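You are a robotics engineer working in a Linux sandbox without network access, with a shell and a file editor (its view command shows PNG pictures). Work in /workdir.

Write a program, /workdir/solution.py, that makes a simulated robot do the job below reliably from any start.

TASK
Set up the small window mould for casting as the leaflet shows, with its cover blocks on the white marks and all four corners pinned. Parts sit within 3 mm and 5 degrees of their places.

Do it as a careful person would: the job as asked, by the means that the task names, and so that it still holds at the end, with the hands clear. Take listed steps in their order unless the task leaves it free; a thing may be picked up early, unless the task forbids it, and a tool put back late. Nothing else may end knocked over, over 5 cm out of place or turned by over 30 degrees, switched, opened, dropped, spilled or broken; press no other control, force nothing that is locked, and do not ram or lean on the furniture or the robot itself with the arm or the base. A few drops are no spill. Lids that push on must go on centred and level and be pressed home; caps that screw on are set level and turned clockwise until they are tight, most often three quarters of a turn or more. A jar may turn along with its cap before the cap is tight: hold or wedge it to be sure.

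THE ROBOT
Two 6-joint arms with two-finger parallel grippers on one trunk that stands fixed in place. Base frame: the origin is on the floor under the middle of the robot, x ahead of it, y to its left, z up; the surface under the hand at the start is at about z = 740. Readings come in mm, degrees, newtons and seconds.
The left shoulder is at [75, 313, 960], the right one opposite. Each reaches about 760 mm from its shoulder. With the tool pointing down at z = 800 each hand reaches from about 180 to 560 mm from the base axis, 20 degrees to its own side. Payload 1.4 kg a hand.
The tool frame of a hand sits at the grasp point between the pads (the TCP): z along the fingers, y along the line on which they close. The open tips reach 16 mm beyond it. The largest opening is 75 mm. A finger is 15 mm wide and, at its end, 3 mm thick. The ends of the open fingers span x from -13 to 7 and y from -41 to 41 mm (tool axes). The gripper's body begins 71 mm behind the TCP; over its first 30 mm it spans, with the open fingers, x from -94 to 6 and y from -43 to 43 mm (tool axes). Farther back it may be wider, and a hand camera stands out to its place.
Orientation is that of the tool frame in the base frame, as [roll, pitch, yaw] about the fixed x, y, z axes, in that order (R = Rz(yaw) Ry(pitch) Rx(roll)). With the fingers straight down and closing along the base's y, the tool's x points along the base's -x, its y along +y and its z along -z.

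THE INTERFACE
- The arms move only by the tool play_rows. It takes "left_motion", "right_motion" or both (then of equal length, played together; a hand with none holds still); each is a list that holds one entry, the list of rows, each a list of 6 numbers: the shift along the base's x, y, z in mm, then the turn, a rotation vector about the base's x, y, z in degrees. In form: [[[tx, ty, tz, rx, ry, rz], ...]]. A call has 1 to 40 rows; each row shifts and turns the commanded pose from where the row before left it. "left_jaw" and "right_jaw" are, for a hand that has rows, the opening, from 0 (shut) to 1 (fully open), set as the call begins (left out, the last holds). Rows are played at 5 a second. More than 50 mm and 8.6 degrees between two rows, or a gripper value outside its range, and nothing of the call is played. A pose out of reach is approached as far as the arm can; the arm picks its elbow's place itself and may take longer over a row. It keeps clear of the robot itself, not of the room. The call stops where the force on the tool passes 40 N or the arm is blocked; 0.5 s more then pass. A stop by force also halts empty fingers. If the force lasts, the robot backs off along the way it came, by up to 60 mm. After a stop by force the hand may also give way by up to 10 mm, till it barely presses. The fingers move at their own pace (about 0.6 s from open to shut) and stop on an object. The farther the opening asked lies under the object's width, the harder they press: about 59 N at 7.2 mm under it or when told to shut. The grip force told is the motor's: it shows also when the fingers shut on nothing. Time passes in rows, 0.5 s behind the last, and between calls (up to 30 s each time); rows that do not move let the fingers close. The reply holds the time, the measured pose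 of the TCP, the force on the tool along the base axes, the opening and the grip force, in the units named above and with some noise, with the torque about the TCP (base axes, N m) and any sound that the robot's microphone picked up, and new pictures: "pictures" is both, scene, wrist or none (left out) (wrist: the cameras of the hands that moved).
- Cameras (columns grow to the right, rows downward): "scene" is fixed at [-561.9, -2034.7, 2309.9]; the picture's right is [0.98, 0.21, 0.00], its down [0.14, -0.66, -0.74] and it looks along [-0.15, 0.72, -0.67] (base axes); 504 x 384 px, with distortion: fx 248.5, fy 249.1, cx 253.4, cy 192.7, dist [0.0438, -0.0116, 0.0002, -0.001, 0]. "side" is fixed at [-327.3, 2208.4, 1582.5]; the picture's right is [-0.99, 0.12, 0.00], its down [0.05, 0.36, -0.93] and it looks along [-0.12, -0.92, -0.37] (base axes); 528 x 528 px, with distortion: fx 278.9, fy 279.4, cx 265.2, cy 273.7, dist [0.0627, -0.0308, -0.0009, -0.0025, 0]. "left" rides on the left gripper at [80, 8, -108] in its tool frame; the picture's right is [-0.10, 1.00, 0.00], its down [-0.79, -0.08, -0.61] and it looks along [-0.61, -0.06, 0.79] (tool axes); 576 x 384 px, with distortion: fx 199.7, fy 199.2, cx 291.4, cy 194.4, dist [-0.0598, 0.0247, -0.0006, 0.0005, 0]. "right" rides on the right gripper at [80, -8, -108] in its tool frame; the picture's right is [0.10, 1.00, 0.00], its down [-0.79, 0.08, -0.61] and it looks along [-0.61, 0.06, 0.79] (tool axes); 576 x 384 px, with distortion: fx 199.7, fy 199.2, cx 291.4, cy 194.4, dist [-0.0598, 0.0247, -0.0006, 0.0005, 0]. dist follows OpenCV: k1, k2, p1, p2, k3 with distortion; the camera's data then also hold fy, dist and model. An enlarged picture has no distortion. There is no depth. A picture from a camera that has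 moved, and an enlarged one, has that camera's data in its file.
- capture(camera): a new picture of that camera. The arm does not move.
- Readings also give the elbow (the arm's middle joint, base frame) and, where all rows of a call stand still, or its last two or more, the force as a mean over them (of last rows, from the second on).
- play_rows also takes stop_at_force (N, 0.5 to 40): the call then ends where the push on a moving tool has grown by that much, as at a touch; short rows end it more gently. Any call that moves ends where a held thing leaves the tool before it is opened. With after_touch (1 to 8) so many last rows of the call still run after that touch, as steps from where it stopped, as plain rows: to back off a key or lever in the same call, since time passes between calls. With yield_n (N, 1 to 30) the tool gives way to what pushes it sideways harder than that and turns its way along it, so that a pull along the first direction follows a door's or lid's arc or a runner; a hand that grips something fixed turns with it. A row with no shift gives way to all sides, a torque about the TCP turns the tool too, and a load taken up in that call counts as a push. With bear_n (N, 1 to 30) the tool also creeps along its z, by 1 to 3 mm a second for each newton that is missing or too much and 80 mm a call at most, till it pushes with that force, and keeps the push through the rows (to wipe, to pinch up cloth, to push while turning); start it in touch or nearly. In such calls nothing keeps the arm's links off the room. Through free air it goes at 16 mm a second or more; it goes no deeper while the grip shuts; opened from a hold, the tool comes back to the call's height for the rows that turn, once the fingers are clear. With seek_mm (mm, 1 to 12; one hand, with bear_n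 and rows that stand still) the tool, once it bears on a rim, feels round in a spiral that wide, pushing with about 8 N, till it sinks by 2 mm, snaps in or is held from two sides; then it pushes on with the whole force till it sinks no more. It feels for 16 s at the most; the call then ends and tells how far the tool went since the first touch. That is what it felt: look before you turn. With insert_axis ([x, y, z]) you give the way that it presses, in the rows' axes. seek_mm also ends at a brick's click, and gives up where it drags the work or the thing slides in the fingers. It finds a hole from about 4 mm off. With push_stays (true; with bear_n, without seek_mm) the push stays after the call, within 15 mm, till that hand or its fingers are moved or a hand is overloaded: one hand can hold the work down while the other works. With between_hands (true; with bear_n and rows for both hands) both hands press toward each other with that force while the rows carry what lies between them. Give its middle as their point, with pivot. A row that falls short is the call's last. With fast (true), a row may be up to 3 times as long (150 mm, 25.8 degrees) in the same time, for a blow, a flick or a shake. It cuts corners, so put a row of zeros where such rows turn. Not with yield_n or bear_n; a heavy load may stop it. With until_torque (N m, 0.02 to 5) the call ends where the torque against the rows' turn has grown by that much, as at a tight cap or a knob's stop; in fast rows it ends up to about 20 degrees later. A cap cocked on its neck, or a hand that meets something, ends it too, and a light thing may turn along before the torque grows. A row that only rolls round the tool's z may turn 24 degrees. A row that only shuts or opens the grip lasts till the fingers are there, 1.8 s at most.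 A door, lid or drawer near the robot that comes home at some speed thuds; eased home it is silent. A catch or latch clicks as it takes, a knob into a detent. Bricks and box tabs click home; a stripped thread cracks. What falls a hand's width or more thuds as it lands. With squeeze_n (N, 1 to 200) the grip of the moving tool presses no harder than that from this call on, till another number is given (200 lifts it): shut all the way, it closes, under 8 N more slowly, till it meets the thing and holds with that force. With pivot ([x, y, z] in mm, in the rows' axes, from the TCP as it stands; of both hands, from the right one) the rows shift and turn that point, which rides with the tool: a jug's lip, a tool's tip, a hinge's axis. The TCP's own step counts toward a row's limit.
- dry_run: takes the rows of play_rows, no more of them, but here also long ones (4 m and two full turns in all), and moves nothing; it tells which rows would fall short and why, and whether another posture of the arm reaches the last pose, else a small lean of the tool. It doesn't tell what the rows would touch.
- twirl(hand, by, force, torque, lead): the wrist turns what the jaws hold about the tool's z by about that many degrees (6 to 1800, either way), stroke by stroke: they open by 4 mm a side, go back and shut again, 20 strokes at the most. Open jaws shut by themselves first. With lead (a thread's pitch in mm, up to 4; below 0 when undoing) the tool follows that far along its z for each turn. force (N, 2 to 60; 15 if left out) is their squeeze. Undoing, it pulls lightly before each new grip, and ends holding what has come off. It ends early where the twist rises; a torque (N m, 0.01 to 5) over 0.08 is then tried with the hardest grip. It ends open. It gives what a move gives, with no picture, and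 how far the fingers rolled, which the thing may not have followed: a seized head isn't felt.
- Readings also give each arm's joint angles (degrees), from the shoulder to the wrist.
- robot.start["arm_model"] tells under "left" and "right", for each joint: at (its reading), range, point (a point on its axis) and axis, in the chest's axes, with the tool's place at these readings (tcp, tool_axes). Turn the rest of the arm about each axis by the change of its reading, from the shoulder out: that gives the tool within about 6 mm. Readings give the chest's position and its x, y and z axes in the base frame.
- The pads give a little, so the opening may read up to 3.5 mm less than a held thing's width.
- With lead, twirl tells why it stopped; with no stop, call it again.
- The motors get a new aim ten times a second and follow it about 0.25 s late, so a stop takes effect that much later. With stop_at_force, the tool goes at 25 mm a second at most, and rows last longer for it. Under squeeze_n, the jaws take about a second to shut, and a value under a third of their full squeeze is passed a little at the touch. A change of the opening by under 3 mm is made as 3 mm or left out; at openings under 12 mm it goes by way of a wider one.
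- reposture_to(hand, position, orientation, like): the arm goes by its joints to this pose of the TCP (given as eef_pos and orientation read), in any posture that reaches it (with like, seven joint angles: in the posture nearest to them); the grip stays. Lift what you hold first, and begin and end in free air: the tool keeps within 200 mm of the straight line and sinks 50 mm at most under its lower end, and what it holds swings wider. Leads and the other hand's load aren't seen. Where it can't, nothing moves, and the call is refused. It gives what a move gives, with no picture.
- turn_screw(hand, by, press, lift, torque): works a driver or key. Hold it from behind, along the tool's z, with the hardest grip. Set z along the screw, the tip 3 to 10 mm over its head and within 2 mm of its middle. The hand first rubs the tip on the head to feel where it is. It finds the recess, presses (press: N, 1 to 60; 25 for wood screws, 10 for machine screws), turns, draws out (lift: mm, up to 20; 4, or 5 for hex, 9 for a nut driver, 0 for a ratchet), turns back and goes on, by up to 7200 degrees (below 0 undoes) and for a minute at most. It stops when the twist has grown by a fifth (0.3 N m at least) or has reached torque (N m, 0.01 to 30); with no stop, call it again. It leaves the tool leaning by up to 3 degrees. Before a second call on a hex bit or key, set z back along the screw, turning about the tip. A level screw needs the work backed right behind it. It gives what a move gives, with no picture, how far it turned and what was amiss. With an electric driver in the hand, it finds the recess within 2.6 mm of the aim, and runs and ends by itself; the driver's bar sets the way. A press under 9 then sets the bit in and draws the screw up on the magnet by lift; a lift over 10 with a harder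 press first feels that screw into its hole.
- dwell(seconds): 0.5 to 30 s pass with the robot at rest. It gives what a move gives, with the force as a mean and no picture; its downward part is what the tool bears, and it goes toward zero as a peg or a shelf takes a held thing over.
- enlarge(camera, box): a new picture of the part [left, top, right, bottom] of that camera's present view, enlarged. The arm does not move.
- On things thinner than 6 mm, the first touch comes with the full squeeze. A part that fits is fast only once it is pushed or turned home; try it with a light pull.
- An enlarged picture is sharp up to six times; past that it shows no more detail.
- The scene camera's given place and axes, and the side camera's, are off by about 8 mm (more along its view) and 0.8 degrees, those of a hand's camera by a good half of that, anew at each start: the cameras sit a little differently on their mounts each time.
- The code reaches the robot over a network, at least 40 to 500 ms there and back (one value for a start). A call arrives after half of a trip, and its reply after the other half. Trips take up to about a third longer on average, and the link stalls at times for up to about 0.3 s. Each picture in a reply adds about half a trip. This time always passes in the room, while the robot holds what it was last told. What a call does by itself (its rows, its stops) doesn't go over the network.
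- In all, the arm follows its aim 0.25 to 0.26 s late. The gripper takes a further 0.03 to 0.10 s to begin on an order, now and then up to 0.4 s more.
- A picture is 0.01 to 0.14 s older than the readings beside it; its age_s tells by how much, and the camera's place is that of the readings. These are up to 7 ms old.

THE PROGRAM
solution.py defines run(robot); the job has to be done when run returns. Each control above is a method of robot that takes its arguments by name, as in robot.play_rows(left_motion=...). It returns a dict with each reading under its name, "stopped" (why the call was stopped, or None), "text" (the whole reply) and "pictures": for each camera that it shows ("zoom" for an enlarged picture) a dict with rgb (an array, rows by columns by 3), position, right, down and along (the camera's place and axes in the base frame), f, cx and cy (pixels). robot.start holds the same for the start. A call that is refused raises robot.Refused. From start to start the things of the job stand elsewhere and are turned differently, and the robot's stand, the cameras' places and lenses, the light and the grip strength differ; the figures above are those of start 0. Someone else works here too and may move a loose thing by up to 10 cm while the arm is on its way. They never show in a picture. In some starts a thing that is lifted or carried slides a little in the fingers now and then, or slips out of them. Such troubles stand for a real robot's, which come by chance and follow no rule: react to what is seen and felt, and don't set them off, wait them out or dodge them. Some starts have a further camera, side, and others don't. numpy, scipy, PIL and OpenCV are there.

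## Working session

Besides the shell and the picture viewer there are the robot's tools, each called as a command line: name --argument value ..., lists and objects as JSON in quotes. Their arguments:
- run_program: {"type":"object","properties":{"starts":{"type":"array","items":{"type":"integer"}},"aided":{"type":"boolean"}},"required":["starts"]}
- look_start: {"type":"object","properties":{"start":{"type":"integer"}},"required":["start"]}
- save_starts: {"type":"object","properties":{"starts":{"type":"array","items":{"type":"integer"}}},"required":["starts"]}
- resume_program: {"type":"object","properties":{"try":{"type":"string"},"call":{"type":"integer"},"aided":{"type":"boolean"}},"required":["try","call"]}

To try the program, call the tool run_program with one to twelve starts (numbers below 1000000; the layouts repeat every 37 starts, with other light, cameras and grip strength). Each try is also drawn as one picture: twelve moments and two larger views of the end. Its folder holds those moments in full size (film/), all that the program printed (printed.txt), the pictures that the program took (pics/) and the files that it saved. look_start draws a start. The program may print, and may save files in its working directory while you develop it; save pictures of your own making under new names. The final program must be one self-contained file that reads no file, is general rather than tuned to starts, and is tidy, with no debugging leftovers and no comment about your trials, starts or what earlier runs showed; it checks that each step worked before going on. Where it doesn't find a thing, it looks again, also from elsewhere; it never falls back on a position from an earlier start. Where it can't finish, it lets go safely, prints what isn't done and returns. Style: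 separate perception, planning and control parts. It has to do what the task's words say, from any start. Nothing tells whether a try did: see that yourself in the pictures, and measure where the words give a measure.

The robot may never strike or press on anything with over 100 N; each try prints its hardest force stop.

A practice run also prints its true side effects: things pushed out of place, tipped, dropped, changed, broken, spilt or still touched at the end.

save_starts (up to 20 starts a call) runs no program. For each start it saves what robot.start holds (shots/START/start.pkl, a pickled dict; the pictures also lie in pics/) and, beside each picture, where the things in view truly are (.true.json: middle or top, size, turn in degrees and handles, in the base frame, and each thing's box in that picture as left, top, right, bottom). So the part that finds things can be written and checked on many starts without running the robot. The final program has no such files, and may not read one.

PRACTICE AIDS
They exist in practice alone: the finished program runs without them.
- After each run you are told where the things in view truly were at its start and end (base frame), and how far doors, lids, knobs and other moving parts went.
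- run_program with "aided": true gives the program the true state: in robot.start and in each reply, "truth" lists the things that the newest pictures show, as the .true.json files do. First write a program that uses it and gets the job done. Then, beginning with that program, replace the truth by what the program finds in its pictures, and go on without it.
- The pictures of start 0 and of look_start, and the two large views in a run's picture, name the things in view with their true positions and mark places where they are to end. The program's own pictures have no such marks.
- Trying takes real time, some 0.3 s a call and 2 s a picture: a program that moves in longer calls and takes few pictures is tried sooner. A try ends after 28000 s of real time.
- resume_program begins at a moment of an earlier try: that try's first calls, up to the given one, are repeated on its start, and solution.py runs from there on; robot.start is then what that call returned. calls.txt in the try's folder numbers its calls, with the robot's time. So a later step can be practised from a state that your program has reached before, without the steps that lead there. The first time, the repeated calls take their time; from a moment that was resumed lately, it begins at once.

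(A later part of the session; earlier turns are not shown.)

```bash
cd /workdir && wc -l src/*.py && ls runs | tail -15 && cat src/i_plan.py
```

```text
   108 src/a_geometry.py
   115 src/b_shape.py
   168 src/c_parts.py
   221 src/d_arm.py
   190 src/e_edges.py
   289 src/f_shots.py
   283 src/g_chart.py
   156 src/h_room.py
   457 src/i_plan.py
   180 src/j_control.py
   287 src/k_scout.py
   450 src/l_job.py
  2904 total
048_start65
048_start67
048_start68
049_start100
049_start103
049_start106
049_start107
049_start108
049_start109
049_start110
049_start77
049_start79
049_start90
049_start92
049_start96

# ============================================================================ planning: grasps and moves

Move = collections.namedtuple('Move', 'risk hand thing grasp start end entry goal stroke onward', defaults=[None, None])
Move.__doc__ = """A hand takes a thing from pose start to pose end, which it first meets at the height `entry`.

If there is a stroke, the thing then goes on along the bench.
If there is an onward Move, the end is in the air and the other hand takes over there.
"""
Stroke = collections.namedtuple('Stroke', 'motion pushed')
Stroke.__doc__ = """A held thing's level motion in the world, and the thing that it pushes along if it serves as a rake."""
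Stand = collections.namedtuple('Stand', 'pose entry goal stroke risks symmetry')
Stand.__doc__ = """A pose in which a thing is or could be, and for each hand and grasp its risk and the symmetry to use."""

LEAD = 35.0         # the empty hand comes and goes this far along its fingers
HOVER = 12.0        # a held thing is measured this high above where it first meets the mould
MOVE_RISK = 3.0     # what any move counts, on the scale of the risks below
TIP_CORNERS = np.array([(6, 0, 15.5, 1), (-6.5, 0, 15.5, 1)])
HAND_CORNERS = np.array([(x, y, z, 1) for x, wide, z in ((-94, 43, -68), (-92, 43, -52), (102, 10, -113)) for y in (wide, -wide)])


def clears(kind, grasp):
    """Whether the open hand stays clear of the thing itself."""
    balls = hand_balls(grasp.width + JAW_PLAY)
    return (kind.shape.distance(carry(grasp.tool, balls[:, :3])) - balls[:, 3]).min() > 2


@functools.cache
def usable_grasps(kind, handles=False):
    return [grasp for grasp in kind.grasps + kind.handles * handles if clears(kind, grasp)]


def tip_heights(tools, widths):
    """The height of the lowest corner of the open fingertips."""
    return (tools[..., 2, :] @ TIP_CORNERS.T).min(-1) - np.abs(tools[..., 2, 1]) * (widths / 2 + 2.5)


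def tool_risks(hand, room, kg, tools, widths, rise, slop=0.0):
    """The risk of bringing the hand to each tool pose, opened for the width, and lifting a load from there.

    A fingertip may just brush the table, and other things by `slop` mm. Tilted jaws get little hold of what lies on the table.
    Without a room, this is a quick and hopeful estimate from the arm's reach.
    """
    lowest = np.minimum(tip_heights(tools, widths) + 2, (tools[:, 2] @ HAND_CORNERS.T).min(1)) - TABLE
    index, risks = np.flatnonzero((tools[:, 2, 2] < -0.35) & (lowest > 1)), np.full(len(tools), np.inf)
    tools, widths, tight = tools[index], widths[index], np.exp(-lowest[index] / 1.8)
    spare, leeway = hand.model.slack(hand.model.rough_joints(tools)) + 1, np.full(len(tools), 24.0)
    for poses in (tools, tools @ shift(z=-LEAD), moved(tools, rise * Z)) if room else ():
        for width in np.unique(widths):
            some = np.flatnonzero((spare > 1.5) & (tight < 0.65) & (widths == width))
            if len(some):
                qs = hand.model.joints(poses[some])
                sag = gravity_torques(qs, [(5, kg, FLANGE[:3, 3])]) / hand.STIFFNESS
                spare[some] = np.minimum.reduce([spare[some], hand.model.slack(qs), slack(qs - sag) + 1])
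                balls = hand_balls(width + JAW_PLAY)
                tight[some] += np.exp(-np.maximum(room.gaps(poses[some], balls, cap=12, floor=False) + slop, 0) / 1.8)
                leeway[some] = np.minimum.reduce([leeway[some], *(body_gaps(hand.side, q, balls, 24) for q in (qs, qs - sag))])
    risk = 4 * tight + 3 * np.exp(-np.maximum(spare, 0) / 3) + 6 * np.exp(-np.maximum(leeway, 0) / 4)
    risk += 1 + tools[:, 2, 2] + 8 * tools[:, 2, 1] ** 2 * (lowest[index] < 9)
    risks[index] = np.where((spare > 1.5) & (tight < 0.65) & (leeway > -1), risk, np.inf)
    return risks


def nips(thing, hand, room, slop, count=20):
    """The best rough grasps of a small thing where it lies: askew, with tilted jaws, or by its near edge."""
    kind, grasps, tools = thing.kind, [], []
    corners, middle = carry(thing.pose, kind.painted.corners), carry(thing.pose, kind.middle)
    heading = np.degrees(np.arctan2(*(middle - hand.model.shoulder_place)[1::-1]))
    for yaw, lean, spin, short in itertools.product((0, 9, -9, 20, -20, 40, -40, 65, -65, 90, -90), (0, 20, 38, 48, 53, 56, 58, 60, 62),
                                                    (0, 15, -15, 30, -30, 42, -42, 55, -55), (0, 3, 6)):
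        R = tool_turn(heading + yaw, lean) @ rot('z', spin)
        across = (corners - middle) @ R[:, 1]
        width = 2 * round(np.ptp(across) / 2)
        tool = frame(R, middle + R[:, 1] * (across.min() + across.max()) / 2) @ shift(0.5, 0, -12.5 - short)
        raised = max(corners[:, 2].min() - tip_heights(tool, width), 0)
        tools.append(shift(z=raised) @ tool)
        grasps.append(Grasp(inv(thing.pose) @ tools[-1], width, True, 3.5 + width / 10 + short / 2.5 + raised / 2))
    risks = tool_risks(hand, room, kind.kg, np.array(tools), np.array([grasp.width for grasp in grasps]), HOVER, slop)
    order = np.argsort(risks + [grasp.cost for grasp in grasps])[:np.isfinite(risks).sum()]
    return list(itertools.islice((grasps[i] for i in order if clears(kind, grasps[i])), count))


def free_places(kind, rest, room, is_bare, rng, count):
    """Random poses in which a thing could be set down to rest so, on the bench or on the mould's plate."""
    size = 40 * count
    places = np.c_[rng.uniform((-130 if kind.small else -190, -520), (370, 520), (size, 2)), np.zeros(size)]
    yaws = np.where(rng.uniform(size=size) < 0.5, rng.uniform(0, 360, size), 90 * rng.integers(4, size=size))
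    rest = shift(*-carry(rest, kind.centre)[:2]) @ rest
    poses = np.array([flat(*place, yaw) @ rest for place, yaw in zip(places, yaws)])
    feet = (poses[:, :2, :3] @ kind.outline.T + poses[:, :2, 3:]).transpose(0, 2, 1)
    on_plate = (np.abs(feet) < PLATE - 4).all((1, 2))
    poses[~on_plate, 2, 3] += TABLE
    free = room.gaps(moved(poses, 12 * Z), held_balls(kind, IDENTITY), cap=13) > 11.5
    return poses[free & (on_plate | (is_bare(feet).mean(1) > 0.8))][:count]


def entry_of(thing):
    """How far a thing has to rise to come clear of what it rests in."""
    if is_standing_pin(thing):
        return PIN.entry
    in_mould = any(norm(thing.centre - carry(goal, thing.kind.centre)) < 20 for goal in thing.kind.goals)
    return thing.kind.entry if in_mould else 6.0


def obstacle_over(thing, others, lowest):
    """One of the others that the thing would meet on rising straight up, from `lowest` mm above its pose on."""
    for rise, other in itertools.product(np.arange(lowest, entry_of(thing) + HOVER, 6), others):
        if other is not thing and other.centre[2] > thing.centre[2] + lowest - 25 * (lowest == 0):
            least = 5 if lowest == 0 and other.goal is None else 0.5
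            if distances_between(Thing(thing.kind, shift(z=rise) @ thing.pose), other).min() < least:
                return other
    return None


def least_risky(moves):
    return min((move for move in moves if move and np.isfinite(move.risk)), key=lambda move: move.risk, default=None)


class Transport:
    """The ways in which the hands could take one thing from where it is to other Stands.

    Grasps like those of the shunned Moves count as riskier.
    """

    def __init__(self, scout, thing, shunned=(), slop=0, nipping=False, grasps=None):
        self.scout, self.thing, self.hands, self.slop = scout, thing, scout.hands, slop
        self.rooms = [scout.room(hand, thing, PARKED) for hand in self.hands]
        self.grasps = grasps or usable_grasps(thing.kind) + [
            grasp for hand, room in zip(self.hands, self.rooms) if nipping for grasp in nips(thing, hand, room, slop)]
        self.tools, self.widths, self.rough, costs = (np.array(column) for column in zip(*self.grasps))
        failures = np.zeros((2, len(costs)))
        for move in (move for move in shunned if move.thing.kind is thing.kind):
            alike = norm(self.tools[:, :3, :3] - move.grasp.tool[:3, :3], axis=(1, 2)) < 0.3
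            failures[self.hands.index(move.hand)] += np.where(alike, 1, 0.3)
        self.costs = MOVE_RISK + costs + 1.5 * failures ** 1.5
        self.start = self.stand(thing.pose, entry_of(thing))

    @property
    def awkwardness(self):
        """The least risk of picking the thing up."""
        return (self.start.risks + self.costs).min() - MOVE_RISK

    def stand(self, pose, entry, goal=None, chosen=True, rooms=None, stroke=None):
        kind = self.thing.kind
        chosen = np.broadcast_to(chosen & ~(self.rough & (goal is not None)), self.costs.shape)
        risks = np.where(chosen, 0, np.inf)[:, None].repeat(len(kind.symmetries), 1)
        for place in [pose] if stroke is None else [pose, *way(pose, stroke.motion @ pose, pace=60)]:
            tools = place @ kind.symmetries[:, None] @ self.tools
            for row, hand, room in zip(risks, self.hands, rooms or self.rooms):
                some = np.nonzero(np.isfinite(row))
                found = tool_risks(hand, room, kind.kg, tools[some], self.widths[some[1]], entry + HOVER, self.slop * (place is self.thing.pose))
                row[some] = np.maximum(row[some], found)
        return Stand(pose, entry, goal, stroke, risks.min(1), risks.argmin(1))

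    def move(self, start, end):
        """The least risky Move from Stand to Stand."""
        risks = start.risks + end.risks + self.costs
        h, g = np.unravel_index(np.argmin(risks), risks.shape)
        poses = (stand.pose @ self.thing.kind.symmetries[stand.symmetry[h, g]] for stand in (start, end))
        return Move(risks[h, g], self.hands[h], self.thing, self.grasps[g], *poses, end.entry, end.goal, end.stroke)

    def by_way_of(self, spots, start, end, chosen, direct):
        """The first Move on the safest way from Stand to Stand, on which the thing may be set down at spots and taken anew.

        Spots are rated hopefully until they come to lie on the best way. Returns None if there is no way.
        """
        stands = [self.stand(*spot, chosen=chosen, rooms=(None, None)) for spot in spots] + [end]
        risks = np.array([stand.risks for stand in stands])
        toll = np.array([norm(pose[:2, 3]) / 400 + (entry == 0) for pose, entry in spots])
        unchecked, last = np.r_[np.ones(len(spots), bool), False], len(spots)
        for count in range(200 if spots else 0):
            left = np.r_[np.full(last, np.inf), 0]
            for _ in range(4):
                onward = (risks + left[:, None, None]).min(0) + self.costs
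                left[:-1] = (risks[:-1] + onward).min((1, 2)) + toll + unchecked[:-1] * count / 8
            totals = (start.risks + self.costs + risks).min((1, 2)) + left
            chain = [np.argmin(totals if direct else totals[:-1])]
            if not np.isfinite(totals[chain[0]]):
                return None
            while chain[-1] != last:
                chain.append(np.argmin((risks[chain[-1]] + self.costs + risks).min((1, 2)) + left))
            if not unchecked[chain].any():
                return self.move(start, stands[chain[0]])._replace(risk=totals[chain[0]])
            for k in (k for k in chain if unchecked[k]):
                stands[k] = self.stand(*spots[k], chosen=chosen)
                risks[k], unchecked[k] = stands[k].risks, False
        return None

    def roundabout(self, start, goal, direct=True, aside=False):
        """The first Move on a way to the goal that leads over other places, or None. `aside` keeps these off the plate."""
        kind, scout, end = self.thing.kind, self.scout, self.stand(goal, self.thing.kind.entry, goal)
        if np.isinf(start.risks.min() + end.risks.min()):
            return None
        spots = [(other, kind.entry) for other in scout.open_goals(kind) if other is not goal and kind.shape.endless and not aside]
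        for rests, chosen in ((kind.rests[:1], np.isfinite(start.risks) | np.isfinite(end.risks)), (kind.rests, True)):
            for rest in rests:
                places = free_places(kind, rest, self.rooms[0], scout.is_bare, scout.rng, 500 // len(rests))
                spots += [(pose, 0.0) for pose in places if not aside or (np.abs(pose[:2, 3]) > PLATE).any()]
            move = self.by_way_of(spots, start, end, chosen, direct and not aside)
            if move:
                return move
        return None

    def handover(self, goal):
        """A Move in which one hand lifts and turns a toppled thing, for the other to take it and stand it up; or None."""
        rng, kind, offers = self.scout.rng, self.thing.kind, []
        leaves_room = (self.widths < 30) | (np.abs(self.tools[:, 0, 3]) > 30)
        for place, yaw, roll in rng.uniform(((-90, -90, 140), (0, 0, 0), (20, 20, 20)), ((120, 90, 220), (360,) * 3, (70,) * 3), (600, 3, 3)):
            pose = frame(rot('z', yaw[0]) @ rot('x', np.copysign(roll[0], self.thing.pose[2, 1])), place)
            air = self.stand(pose, 0.0, rooms=(None, None))
            giving, taking = (self.start.risks + air.risks + self.costs)[:, leaves_room].min(1), (air.risks + self.costs)[:, ~self.rough].min(1)
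            offers += [(giving[h] + taking[1 - h], h, pose) for h in (0, 1)]
        for risk, h, pose in sorted(offers, key=lambda offer: offer[0])[:12]:
            giver, gives = self.hands[h], (np.arange(2) == h)[:, None]
            lift = self.move(self.start, self.stand(pose, 0.0, chosen=gives & leaves_room))
            if np.isfinite(lift.risk):
                beside = self.scout.room(self.hands[1 - h], self.thing, giver.model.joints(lift.end @ lift.grasp.tool), max(lift.grasp.width, 10))
                air = self.stand(pose, 0.0, chosen=~gives & ~self.rough, rooms=(beside, beside))
                onward = self.roundabout(air, goal, direct=False)
                if onward:
                    return lift._replace(onward=onward)
        return None

    def lay_out(self):
        """A Move that takes a toppled thing to the open bench, where it comes to lie on its back; or None."""
        scout, kind, moves = self.scout, self.thing.kind, []
        for rest in kind.lies[1:4] if np.isfinite(self.start.risks).any() else ():
            for pose in free_places(kind, rest, self.rooms[0], scout.is_bare, scout.rng, 30):
                move = self.move(self.start, self.stand(pose, 0.0, chosen=np.isfinite(self.start.risks)))
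                if np.isfinite(move.risk):
                    lying = self.stand(pose @ inv(rest) @ kind.lies[1], 6.0)
                    moves.append(move._replace(risk=move.risk + (lying.risks + self.costs).min()))
        return least_risky(moves)


# ============================================================================ planning: what is out of reach

def remoteness(scout, place):
    """A risk that grows with how far out a place is."""
    return max(min(norm((place - hand.model.shoulder_place)[:2]) for hand in scout.hands) - 600, 0) / 20


def slides_freely(kind, room, pose, motion, gap):
    """Whether a thing can go along the bench and stay `gap` mm from the obstacles, or no nearer than it is at first."""
    gaps = room.gaps(np.array([pose, *way(pose, motion @ pose, pace=12)]), held_balls(kind, IDENTITY), cap=gap, floor=False)
    return gaps.min() > gaps[0] - 1 and gaps[-1] > gap - 1


def plan_drag(scout, thing, goal, shunned):
    """A Move that drags a thing over the bench to where it can be lifted to its goal, or at least nearer; or None."""
    kind, moves = thing.kind, []
    lifts, drags = Transport(scout, thing, shunned), Transport(scout, thing, shunned, grasps=usable_grasps(kind, handles=True))
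    end, start = lifts.stand(goal, kind.entry, goal), drags.stand(thing.pose, -HOVER)
    for x, y, turn in scout.rng.uniform((-130, -220, -45), (20, 220, 45), (3000, 3)) * scout.rng.uniform(0.2, 1, (3000, 1)):
        motion = shift(*thing.centre) @ flat(x, y, 0, turn) @ shift(*-thing.centre)
        if len(moves) < 150 and slides_freely(kind, lifts.rooms[0], thing.pose, motion, 10):
            move = drags.move(start._replace(risks=0), drags.stand(thing.pose, -HOVER, None, np.isfinite(start.risks), stroke=Stroke(motion, None)))
            if np.isfinite(move.risk):
                onward = lifts.move(lifts.stand(motion @ thing.pose, entry_of(thing)), end).risk
                hope = 14 + remoteness(scout, carry(motion, thing.centre))
                moves.append(move._replace(start=move.end, risk=move.risk + min(onward, hope) + norm((x, y, 2 * turn)) / 150))
    return least_risky(moves)


class Raking:
    """Plans how a rod, held as a rake, draws in a small thing that would be hard to pick up once it is due."""

    HARD, HOPELESS = 5.3, 9.0
    GAP = 11.0      # the rod comes down this far behind the thing
    NOTCHES = [(flat(x, y, 22.3), BAR.entry) for x in (0, -30) for y in (66, 22, -22, -66)]

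    def __init__(self, scout, thing):
        earlier = STEPS[:STEPS.index(thing.kind)]
        self.scout, self.thing, self.later = scout, thing, copy.copy(scout)
        self.later.things = [t for t in scout.things if t.kind not in (*earlier, thing.kind)]
        self.later.things += [Thing(kind, goal) for kind in earlier for goal in kind.goals]
        self.inward = min((hand.model.shoulder_place - thing.centre for hand in scout.hands), key=norm)
        hard = self.HARD if remoteness(scout, thing.centre) else self.HOPELESS
        self.needed = not is_standing_pin(thing) and self.awkwardness(thing.pose) >= hard

    def awkwardness(self, pose):
        return min(Transport(self.later, Thing(self.thing.kind, pose)).awkwardness, self.HOPELESS)

    def burden(self, pose, room):
        """How bad it is to have the thing at this pose: hard to pick up, far out, and then also barred from coming nearer."""
        awkwardness, far = self.awkwardness(pose), remoteness(self.scout, carry(pose, self.thing.kind.centre))
        ways = (shift(*turn_towards(self.inward) @ rot('z', slant) @ X * 90) for slant in (0, 25, -25))
        barred = awkwardness > self.HARD and not any(slides_freely(self.thing.kind, room, pose, motion, 8) for motion in ways)
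        return awkwardness + (3 * (awkwardness - self.HARD) if barred else far)

    def random_stroke(self):
        """A pose in which a rod has its low end behind the thing, a Stroke from there, and the risk of passing the thing by."""
        rng, middle = self.scout.rng, carry(self.thing.pose, self.thing.kind.middle)
        side, (slant, overshoot, steepness, length) = rng.choice((1, -1)), rng.uniform((5, 8, 0.12, 35), (120, 40, 1, 160))
        push, outward = (turn_towards(self.inward) @ rot('z', side * slant) @ np.diag([1, side, 1])).T[:2]
        rear = ((carry(self.thing.pose, self.thing.kind.outline) - middle) @ push).min()
        tip = (middle + outward * overshoot + push * (rear - self.GAP - 3)) * (1, 1, 0) + Z * (TABLE + 3)
        turn = turn_towards(outward) @ rot('y', np.degrees(np.arctan(steepness * 11 / (overshoot + 6))))
        return frame(turn, tip) @ shift(x=-135), Stroke(shift(*length * push), self.thing), 3 * np.exp((10 - overshoot) / 8) + steepness ** 3

    def outcomes(self, stroke):
        """The two likeliest poses of the thing after a stroke, which turns it square to the rod."""
        thing, travel = self.thing, stroke.motion[:3, 3]
        push, lengthwise = unit(travel), thing.pose[:3, np.ptp(thing.kind.outline, axis=0).argmax()]
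        rear, turn = (carry(thing.pose, thing.kind.outline) @ push).min(), wrap(yaw_of(turn_towards(push) @ turn_towards(lengthwise).T), 90)
        poses = [nudged(thing.pose, thing.centre, (0, 0, 0, 0, 0, by)) for by in (turn, turn - 90 * np.sign(turn))]
        return [moved(pose, travel + push * (rear - self.GAP - (carry(pose, thing.kind.outline) @ push).min())) for pose in poses]

    def plan(self, rod, shunned):
        """The best stroke with this rod, or a Move that first lays the rod out for the other hand; None if nothing helps."""
        scout, thing, offers = self.scout, self.thing, []
        ways = Transport(scout, rod, shunned, grasps=usable_grasps(ROD, handles=True))
        room = Room([(t.pose, t.kind.boxes) for t in scout.things if t not in (rod, thing)])
        now = self.burden(thing.pose, room)
        strokes = [(pose, stroke, toll) for pose, stroke, toll in (self.random_stroke() for _ in range(1500))
                   if room.gaps(np.array([pose, *way(pose, stroke.motion @ pose, pace=15)]), held_balls(ROD, IDENTITY), 5, False).min() > 4
                   and slides_freely(thing.kind, room, thing.pose, stroke.motion, 8)]
        for pose, stroke, toll in sorted(strokes, key=lambda entry: remoteness(scout, carry(entry[1].motion, thing.centre))):
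            hopeful = len(offers) < 20 and np.isfinite(ways.stand(pose, 18, rooms=(None, None), stroke=stroke).risks)
            if np.any(hopeful) and (left := np.dot((0.7, 0.3), [self.burden(after, room) for after in self.outcomes(stroke)])) < now - 1:
                end = ways.stand(pose, 18, None, hopeful, stroke=stroke)
                offers += [end._replace(risks=end.risks + 2 * left + toll)] * int(np.isfinite(end.risks).any())
        best = sorted(offers, key=lambda end: (end.risks + ways.costs).min())[:4]
        return least_risky([ways.move(ways.start, end) for end in offers] + [ways.by_way_of(self.NOTCHES, ways.start, end, True, False) for end in best])


# ============================================================================ planning: what to do next

class Planner:
    """Chooses the next Move in the room that a Scout keeps."""

    def __init__(self, scout):
        self.scout, self.shunned, self.unrakable = scout, [], []

    def next_rake(self, due, only=None):
        """A Move towards raking in what lies too far out, or None. Blocks are raked when their turn comes, pins before the rods go in."""
        scout, kind = self.scout, {BLOCK: BLOCK, ROD: PIN}.get(due)
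        rakings = [Raking(scout, thing) for thing in scout.all_of(kind) if thing.goal is None and thing not in self.unrakable]
        if kind is PIN or all(raking.needed for raking in rakings):
            rods = [t for t in scout.all_of(ROD) if t is only] or [t for t in scout.all_of(ROD) if t.goal is None]
            for raking in sorted((raking for raking in rakings if raking.needed), key=lambda raking: remoteness(scout, raking.thing.centre)):
                move = least_risky(raking.plan(rod, self.shunned) for rod in rods)
                if move:
                    return move
                self.unrakable.append(raking.thing)
        return None

    def next_move(self, kind, only=None):
        """A Move towards filling the goals of a kind, or None. It is a Move with the thing `only`, if that serves."""
        return self.next_rake(kind, only) or self.next_transport(kind, only)

    def next_transport(self, kind, only):
        """A Move that brings a thing nearer to a goal of its kind, or takes away what is in the way; or None.

        Only if nothing else helps may the fingers brush what lies beside the thing.
        """
        goals, loose = self.scout.open_goals(kind), [t for t in self.scout.all_of(kind) if t.goal is None]
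        others = [t for t in self.scout.things if t.kind in STEPS and (t.goal is None or STEPS.index(t.kind) > STEPS.index(kind))]
        blocking = [t for t in (obstacle_over(Thing(kind, goal), others, 0) for goal in goals) if t]
        uncovered = [t for t in loose if obstacle_over(t, others, 3) is None]
        due = [t for t in loose if t is only] or blocking or [t for t in loose if any(t.bound_for is goal for goal in goals)]
        thing = (due or uncovered or loose)[0]
        for _ in range(3):
            cover = obstacle_over(thing, others, 3)
            thing, due = (cover, [cover]) if cover else (thing, due)
        free = [goal for goal in goals if obstacle_over(Thing(kind, goal), [t for t in others if t is not thing], 0) is None]
        for slop in (0, 3, 7):
            if thing.kind is not kind or not free:
                move = self.detour(thing, thing.kind.goals[0] if thing.goal is None else thing.goal, slop, aside=True)
            else:
                move = (due and self.towards([thing], [goal for goal in free if goal is thing.bound_for], slop)
                        or due and self.towards([thing], free, slop) or self.towards(uncovered, free, slop))
            if move:
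                return move
        return None

    def towards(self, things, goals, slop):
        """The next Move that one of the things makes towards one of the goals: the hardest goal first, if all can be filled."""
        easy, options = 2 * MOVE_RISK + 2, []
        for thing in things if goals else ():
            ways = Transport(self.scout, thing, self.shunned, slop)
            options.append([(ways.move(ways.start, ways.stand(goal, thing.kind.entry, goal)), ways.awkwardness) for goal in goals])
        direct = [min(column, key=lambda option: (min(option[0].risk, easy), option[1]))[0] for column in zip(*options)]
        for move in sorted(direct, key=lambda move: move.risk * (1 if len(things) < len(goals) else -1)):
            best = move if move.risk <= easy else self.detour(move.thing, move.goal, slop)
            if best:
                move.thing.bound_for = move.goal
                return best
        return None

    def detour(self, thing, goal, slop, aside=False):
        """The first Move on any way to the goal, or None."""
        ways = Transport(self.scout, thing, self.shunned, slop)
        if thing.kind.small and not is_standing_pin(thing) and ways.awkwardness > 6:
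            ways = Transport(self.scout, thing, self.shunned, slop, nipping=True)
        move = ways.roundabout(ways.start, goal, aside=aside)
        if move is None and thing.kind in WALLS and lean_of(thing.pose) > 20:
            ways = Transport(self.scout, thing, self.shunned, slop, grasps=usable_grasps(thing.kind, handles=True))
            return ways.handover(goal) or ways.lay_out()
        if thing.kind is FRAME and not aside and not slop and thing.centre[2] < 7 and (move is None or move.risk > 12):
            return least_risky([move, plan_drag(self.scout, thing, goal, self.shunned)])
        return move

    def retreat(self, hand, width, origin):
        """A Move that rids the hand of what it holds, best at the pose `origin` if that is given; or None."""
        scout, thing, kind = self.scout, hand.held, hand.held.kind
        ways = Transport(scout, thing, grasps=[Grasp(inv(hand.grip), width, True, 0)])
        spots = [] if origin is None else [(-3, origin, entry_of(Thing(kind, origin)))]
        for rest in kind.lies:
            spots += [(0, pose, 0.0) for pose in free_places(kind, rest, ways.rooms[0], scout.is_bare, scout.rng, 150)]
        h, moves = scout.hands.index(hand), []
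        chosen = (np.arange(2) == h)[:, None]
        hopes = [toll + ways.stand(pose, entry, None, chosen, (None, None)).risks.min() + norm(pose[:3, 3] - thing.centre) / 300
                 for toll, pose, entry in spots]
        for i in np.argsort(hopes)[:30]:
            _, pose, entry = spots[i]
            end = ways.stand(pose, entry, None, chosen)
            pose = pose @ kind.symmetries[end.symmetry[h, 0]]
            moves.append(Move(hopes[i] + end.risks.min(), hand, thing, ways.grasps[0], thing.pose, pose, entry, None))
        return least_risky(moves)


def drift(thing, point):
    """How far, sideways, a part in the mould has a point of it from where its goal would have it."""
    return (carry(thing.pose @ inv(thing.goal), point) - point) * (1, 1, 0)


def way_in(move, things):
    """The poses through which a held thing goes down into its place, from the one at which it is measured.

    Long walls lean on their dowels from inside, which leaves the most room between them. A short wall
    has a millimetre to spare, so it dips one end in first and feels along to the long wall with it.
    """
    kind, end = move.thing.kind, move.end
    walls = {k: [t for t in things if t.kind is k and t.goal is not None] for k in WALLS}
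    top = shift(z=move.entry + HOVER)
    if move.goal is None:
        return np.array([top @ end, end])
    if kind is LONG_WALL:
        return np.array([top @ end, shift(z=6) @ end, end @ shift(y=1.2)])
    if kind is SHORT_WALL:
        end = shift(*np.mean([drift(wall, end[:3, 3]) for wall in walls[LONG_WALL]], axis=0)) @ end
        dips = [(-3, 65, 3), (-3, 50, 3), (1.5, 50, 3), (2.5, 50, 3), (2, 44, 0.5), (0, 38, 0), (0, 0, 0)]
        return np.array([end @ frame(rot('y', tilt), (x, 0, z)) for x, z, tilt in dips])
    if kind is PIN:
        wall = min(walls[SHORT_WALL], key=lambda wall: norm(wall.centre - end[:3, 3]))
        end = shift(*drift(wall, end[:3, 3])) @ end
    return np.array([top @ end, end])


def way_along(move, grip):
    """The tool poses of a rake's stroke: from above, down until the rod's end bears on the bench, along, and off the thing."""
    level, motion = move.end @ inv(grip), move.stroke.motion
    lever = min(carry(move.end, ROD.outline), key=lambda point: point[2]) - level[:3, 3]
    dipped = stepped(level, np.r_[0, 0, 0, np.cross(Z, unit(lever)) * np.degrees(4 / norm(lever))])
    top, off = shift(z=move.entry + HOVER), moved(motion @ level, -4 * unit(motion[:3, 3]))
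    return np.array([top @ level, dipped, motion @ dipped, off, top @ off])
```

```bash
cd /workdir && cat src/k_scout.py
```

```text
# ============================================================================ the job: getting about and looking

class Missing(Trouble):
    """A thing is not where it was thought to be."""

    def __init__(self, thing):
        super().__init__(f'a {thing.kind.name} is not where it was')
        self.thing = thing


class Scout:
    """Keeps the picture of the room, moves the hands through it and looks around."""

    ABOVE_ALL = 75.0

    def __init__(self, robot):
        self.hands = [Hand(robot, side) for side in SIDES]
        self.rng = np.random.default_rng(0)
        self.trunk, self.phantoms, self.floor = Thing(TRUNK, np.eye(4)), [], self.ABOVE_ALL
        self.is_bare = functools.partial(look_up, np.zeros((1, 1), bool), 0, 1)
        self.forget_mould()

    def forget_mould(self):
        """Until the mould is seen, the world's origin is the middle of the space in front of the robot."""
        self.mould, self.things = None, [self.trunk]
        self.set_world(self.trunk.pose @ flat(400, 50, 745))

    def set_world(self, origin):
        for hand in self.hands:
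            hand.model.robot_place = inv(origin) @ hand.model.robot_place
        self.trunk.pose = inv(origin) @ self.trunk.pose

    @property
    def screens(self):
        return [(TRUNK.shape, self.trunk.pose, 8)]

    def other(self, hand):
        return self.hands[hand is self.hands[0]]

    def room(self, hand, skip=None, others_q=None, others_opening=10.0):
        """What the hand has to keep clear of, with the other arm where it is or at the given joint readings."""
        other = self.other(hand)
        boxes = [(t.pose, t.kind.boxes) for t in self.things if t not in (hand.held, skip)]
        arm = (other.q, max(other.opening, 10)) if others_q is None else (others_q, others_opening)
        return Room(boxes + arm_boxes(other.model, *arm), self.floor)

    def balls(self, hand):
        balls = hand_balls(hand.opening)
        return np.vstack([balls, held_balls(hand.held.kind, hand.grip)]) if hand.held else balls

    def go(self, hand, goal, rest=3):
        """Takes the hand, with what it holds, to the goal's joint readings."""
        hand.nudge = np.eye(4)
        if np.abs(goal - hand.q).max() > 0.3:
            route = plan_route(hand, self.room(hand), self.balls(hand), goal, self.rng)
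            if route is None:
                raise Trouble(f'the {hand.side} hand finds no free way')
            hand.travel(*route, rest=rest)

    def park(self, hand):
        if np.abs(hand.q - PARKED).max() > 6:
            self.go(hand, PARKED)

    def take_turn(self, hand):
        """Makes way for this hand."""
        self.park(self.other(hand))
        hand.nudge = np.eye(4)

    def look(self, hand, focus=()):
        """A Shot; if it shows the mould, the camera's place is measured on it and the arm's model learns."""
        shot, other = hand.shoot(focus), self.other(hand)
        shot.add_hand(inv(shot.camera) @ other.tool, other.opening)
        shot.fixed = fix_camera(shot, self.things)
        if shot.fixed:
            hand.model.learn(hand.q, hand.load(hand.q), shot.camera, shot.cov)
            hand.believe(shot.camera)
        return shot

    def start_up(self):
        """Finds the mould, calibrates both arms on it and takes stock of the bench."""
        for hand in self.hands:
            hand.resync()
            hand.set_jaw(4)
        shots = {hand: self.get_bearings(hand) for hand in self.hands}
        (read_a, true_a), (read_b, true_b) = (hand.model.anchor() for hand in self.hands)
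        turn = rot('z', np.degrees(np.arctan2(*(true_b - true_a)[1::-1]) - np.arctan2(*(read_b - read_a)[1::-1])))
        self.trunk.pose = frame(turn, (true_a + true_b - turn @ (read_a + read_b)) / 2)
        self.take_stock(shots)

    def get_bearings(self, hand):
        """Calibrates a hand on the mould, anew if the first sighting is not borne out. Returns the later shots."""
        self.take_turn(hand)
        for _ in range(3):
            self.meet_mould(hand)
            shots = list(self.calibrate(hand))
            if len(shots) >= 4:
                return shots[2:]
            hand.model.forget()
            if not self.other(hand).model.sightings:
                self.forget_mould()
        raise Trouble(f'the {hand.side} camera does not make out the mould')

    def take_stock(self, shots):
        """Finds what is on the bench, and surveys it again while one of the larger things has not turned up."""
        large = (*WALLS, FRAME, PIN_BLOCK, RACK, BAR, ROD)
        for _ in range(3):
            chart = self.survey(shots)
            self.is_bare = chart.bareness()
            for half, pose in zip(self.all_of(LEAFLET), leaflet_poses(self.is_bare)):
                half.pose = pose
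            for kind in filter(self.missing, (*large, PIN, BLOCK)):
                self.things += find_things(chart, kind, self.things, self.missing(kind))
            if not any(map(self.missing, large)):
                break
        self.floor = TABLE
        for holder in 2 * self.all_of(PIN_BLOCK):
            if self.missing(PIN):
                self.search_near(Thing(PIN, holder.pose))

    def meet_mould(self, hand):
        """Finds the mould with a camera whose place is still known only roughly."""
        middle = np.array([(x, y, 0.0) for x in (-60, 0, 60) for y in (-80, 0, 80)])
        room = self.room(hand)
        for attempt in range(8):
            poses = viewpoints(hand, room, middle * (1 + attempt / 3), (330, 420), self.rng, 60 + 500 // (1 + attempt) ** 2, 60)
            worth = view_worth(poses @ hand.model.seat, middle * 1.8, self.screens).sum(1)
            self.go(hand, hand.joints(poses[np.argmax(worth + 3 * -poses[:, 2, 2])]))
            shot = hand.shoot()
            pose = find_mould(shot)
            if pose is not None:
                if self.mould is None:
                    self.set_world(flat(*pose[:2, 3], 0, yaw_of(pose)))
                    self.mould = Thing(MOULD, np.eye(4))
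                    self.things += [self.mould, Thing(SAMPLE, np.eye(4))] + [Thing(LEAFLET, pose) for pose in leaflet_poses(self.is_bare)]
                return hand.model.learn(hand.q, 0.0, inv(pose) @ shot.camera, np.diag([0.5, 0.5, 0.5, 0.15, 0.15, 0.15]) ** 2)
        raise Trouble('the mould is nowhere to be seen')

    def calibrate(self, hand, views=9):
        """Looks at the mould from the postures about which the arm's model is the least sure."""
        for looks in range(2 * views):
            done = len(hand.model.sightings)
            if done >= views or looks > 3 * done:
                return
            poses = viewpoints(hand, self.room(hand), MOULD_FEATURES, (200, 380), self.rng, 500, 50 if done < 4 else 25)
            poses = poses[np.argsort(-view_worth(poses @ hand.model.seat, MOULD_FEATURES, self.screens).sum(1).clip(0, 4.5), kind='stable')[:25]]
            qs = hand.joints(poses)
            unsure = np.array([np.sqrt(np.diag(hand.model.camera_spread(q)) @ (1, 1, 1, 9, 9, 9)) for q in qs])
            self.go(hand, qs[np.argmin(np.abs(unsure - 14))])
            shot = self.look(hand)
            if shot.fixed:
                yield shot

    def best_view(self, hand, cells, wanted, taken, screens):
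        """(worth, pose) of the viewpoint that shows the most of the wanted cells, away from the cameras taken so far."""
        targets = cells[self.rng.choice(len(cells), 200, p=wanted / wanted.sum())]
        poses = viewpoints(hand, self.room(hand), targets, (260, 400), self.rng, 400)
        if not len(poses):
            return 0.0, None
        cameras, share = poses @ hand.model.seat, 1 / (1 + np.abs(hand.joints(poses) - hand.q).max(1) / 400)
        for camera in taken:
            share *= np.minimum(0.5 + norm(cameras[:, :3, 3] - camera[:3, 3], axis=1) / 300, 1)
        best = np.argsort(-share * (view_worth(cameras, cells, self.screens) @ wanted))[:60 if screens else 1]
        worth = share[best] * (view_worth(cameras[best], cells, self.screens + screens) @ wanted)
        return worth.max(), poses[best[np.argmax(worth)]]

    def sweep(self, hand, cells, wanted, views, enough=3.0):
        """Shots that cover the wanted cells; what they show is struck off."""
        self.take_turn(hand)
        screens, taken = [(t.kind.shape, t.pose, 0) for t in self.things if t.kind in (*WALLS, PIN_BLOCK)], []
        for _ in range(views):
            worth, pose = self.best_view(hand, cells, wanted, taken, screens)
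            if worth < enough:
                return
            self.go(hand, hand.joints(pose))
            shot = self.look(hand)
            taken.append(shot.camera)
            wanted *= 1 - 0.8 * view_worth(shot.camera[None], cells, self.screens)[0] * shot.shows(cells, self.things)
            yield shot

    def paint(self, hand, shots):
        """Tells the shots what the bench's wood looks like to this hand's camera."""
        hand.wood += [tones for tones in (wood_tones(shot, self.things) for shot in shots) if tones is not None]
        for shot in shots:
            shot.wood = np.median(hand.wood, axis=0)
        return shots

    def surface(self):
        """Places all over the bench, just above whatever is known to be there."""
        return np.c_[BENCH[:, :2], ground_map(self.things)(BENCH[:, :2]) + 6]

    def survey(self, shots, cells=OFF_MOULD):
        """A Chart of these cells of the bench. shots holds each hand's earlier ones, and takes in the new."""
        for hand, side in zip(self.hands[::-1], (-1, 1)):
            wanted = (side * BENCH[:, 1] > -40) * cells * 1.0
            shots[hand] = self.paint(hand, shots.get(hand, []) + list(self.sweep(hand, self.surface(), wanted, 8)))
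        return Chart(sum(shots.values(), []), self.things)

    def all_of(self, kind):
        return [thing for thing in self.things if thing.kind is kind]

    def open_goals(self, kind):
        return [goal for goal in kind.goals if not any(thing.goal is goal for thing in self.things)]

    def missing(self, kind):
        return max(len(kind.goals), 1) - len(self.all_of(kind))

    def nearest_hands(self, place):
        return sorted(self.hands, key=lambda hand: norm(place - hand.model.anchor()[1]))

    def look_at(self, hand, thing, cov=None, distances=(230, 350), least=20.0):
        """A Shot with close-ups of the thing's features, from where the hand sees them best; None if it can't.

        Views across the direction in which the thing's place is known worst, by its covariance, are preferred.
        """
        other, room = self.other(hand), self.room(hand)
        poses = viewpoints(hand, room, thing.centre[None], distances, self.rng, 1200, least)
        if other.held:
            side = np.sign(hand.model.anchor()[1][1] - other.model.anchor()[1][1])
            nearest = (side * carry(other.tool, [(0, 0, 0), (-44, 0, -166)])[:, 1]).max()
            poses = poses[side * poses[:, 1, 3] > nearest + 130]
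        if not len(poses):
            return None
        poses = poses[:150]
        cameras, groups = poses @ hand.model.seat, [group[::len(group) // 4 + 1] for group in thing.features]
        screens = self.screens + [(shape, other.tool, 8) for shape in (PALM, *FINGERS.values())]
        near = [(t.kind.shape, t.pose, -0.5) for t in self.things if t is self.mould
                or (t is not thing and t.kind in (FRAME, *WALLS) and distances_between(t, thing).min() < 30)]
        shown = np.array([view_worth(cameras, group, screens + near).mean(1) for group in groups])
        worth = shown.min(0) + shown.mean(0) + 0.5 * view_worth(cameras, MOULD_FEATURES, screens).mean(1)
        if cov is not None:
            worth *= 1.3 - (unit(cameras[:, :3, 3] - thing.centre) @ np.linalg.eigh(cov[:3, :3])[1][:, -1]) ** 2
        self.go(hand, hand.joints(poses[np.argmax(worth / (1 + np.abs(hand.joints(poses) - hand.q).max(1) / 600))]))
        return self.look(hand, thing.features)

    def sight(self, shot, thing, cov, starts=None, least=0.45):
        """Measures the thing in a shot, as far as that shows it. Returns its covariance.

        The thing counts as missing unless the `least` share of its edges is found.
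        """
        if shot is None or shot.shows(carry(thing.pose, thing.kind.outline), self.things, thing).mean() < 0.06:
            return cov
        before = thing.pose, shot.camera
        fit, cov = measure(shot, thing, self.things, cov, starts)
        if fit.support < least - 0.1 * thing.kind.shape.endless:
            thing.pose, shot.camera = before
            raise Missing(thing)
        return cov

    def identify(self, thing):
        """Makes sure, by close looks, that a thing which may have tumbled is there, and how it lies."""
        cov, shots, ground = loose_spread(thing), [], ground_map([other for other in self.things if other is not thing])
        for hand in self.nearest_hands(thing.centre):
            self.take_turn(hand)
            for shot in filter(None, (self.look_at(hand, thing, cov) for _ in range(2 - len(shots)))):
                shots.append(shot)
                if thing.kind not in WALLS:
                    cov = self.sight(shot, thing, cov + 0.1 * loose_spread(thing), tumbled_poses(thing), least=0.55)
            if len(shots) == 2:
                break
        if thing.kind in WALLS and shots and not fit_toppled(shots, thing, self.things, ground):
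            raise Missing(thing)
        if thing.kind.small and not is_standing_pin(thing):
            bed_down(thing, cov, ground)

    def recover(self, chart, kind):
        """Takes up the missing things of a kind that the chart shows, however they lie. Tells whether there were any."""
        known = len(self.things)
        for thing in find_things(chart, kind, self.things, self.missing(kind) + 2, fallen=True, phantoms=self.phantoms):
            if self.missing(kind):
                with contextlib.suppress(Missing):
                    self.things.append(thing)
                    self.identify(thing)
                    if is_possible(thing, self.things[:-1], strict=False):
                        continue
                self.phantoms.append(self.things.pop())
        return len(self.things) > known

    def search_near(self, last):
        """Looks for a thing around the place where it was last."""
        kind, place, shots = last.kind, last.centre[:2], []
        near = norm(BENCH[:, :2] - place, axis=1) < 110 + kind.radius
        for hand in self.nearest_hands(last.centre) if near.any() else ():
            fresh = self.paint(hand, list(self.sweep(hand, self.surface()[near], np.ones(near.sum()), 4, enough=1.0)))
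            shots += fresh
            if fresh and self.recover(Chart(shots, self.things, place - 150 - kind.radius, place + 150 + kind.radius), kind):
                return
```

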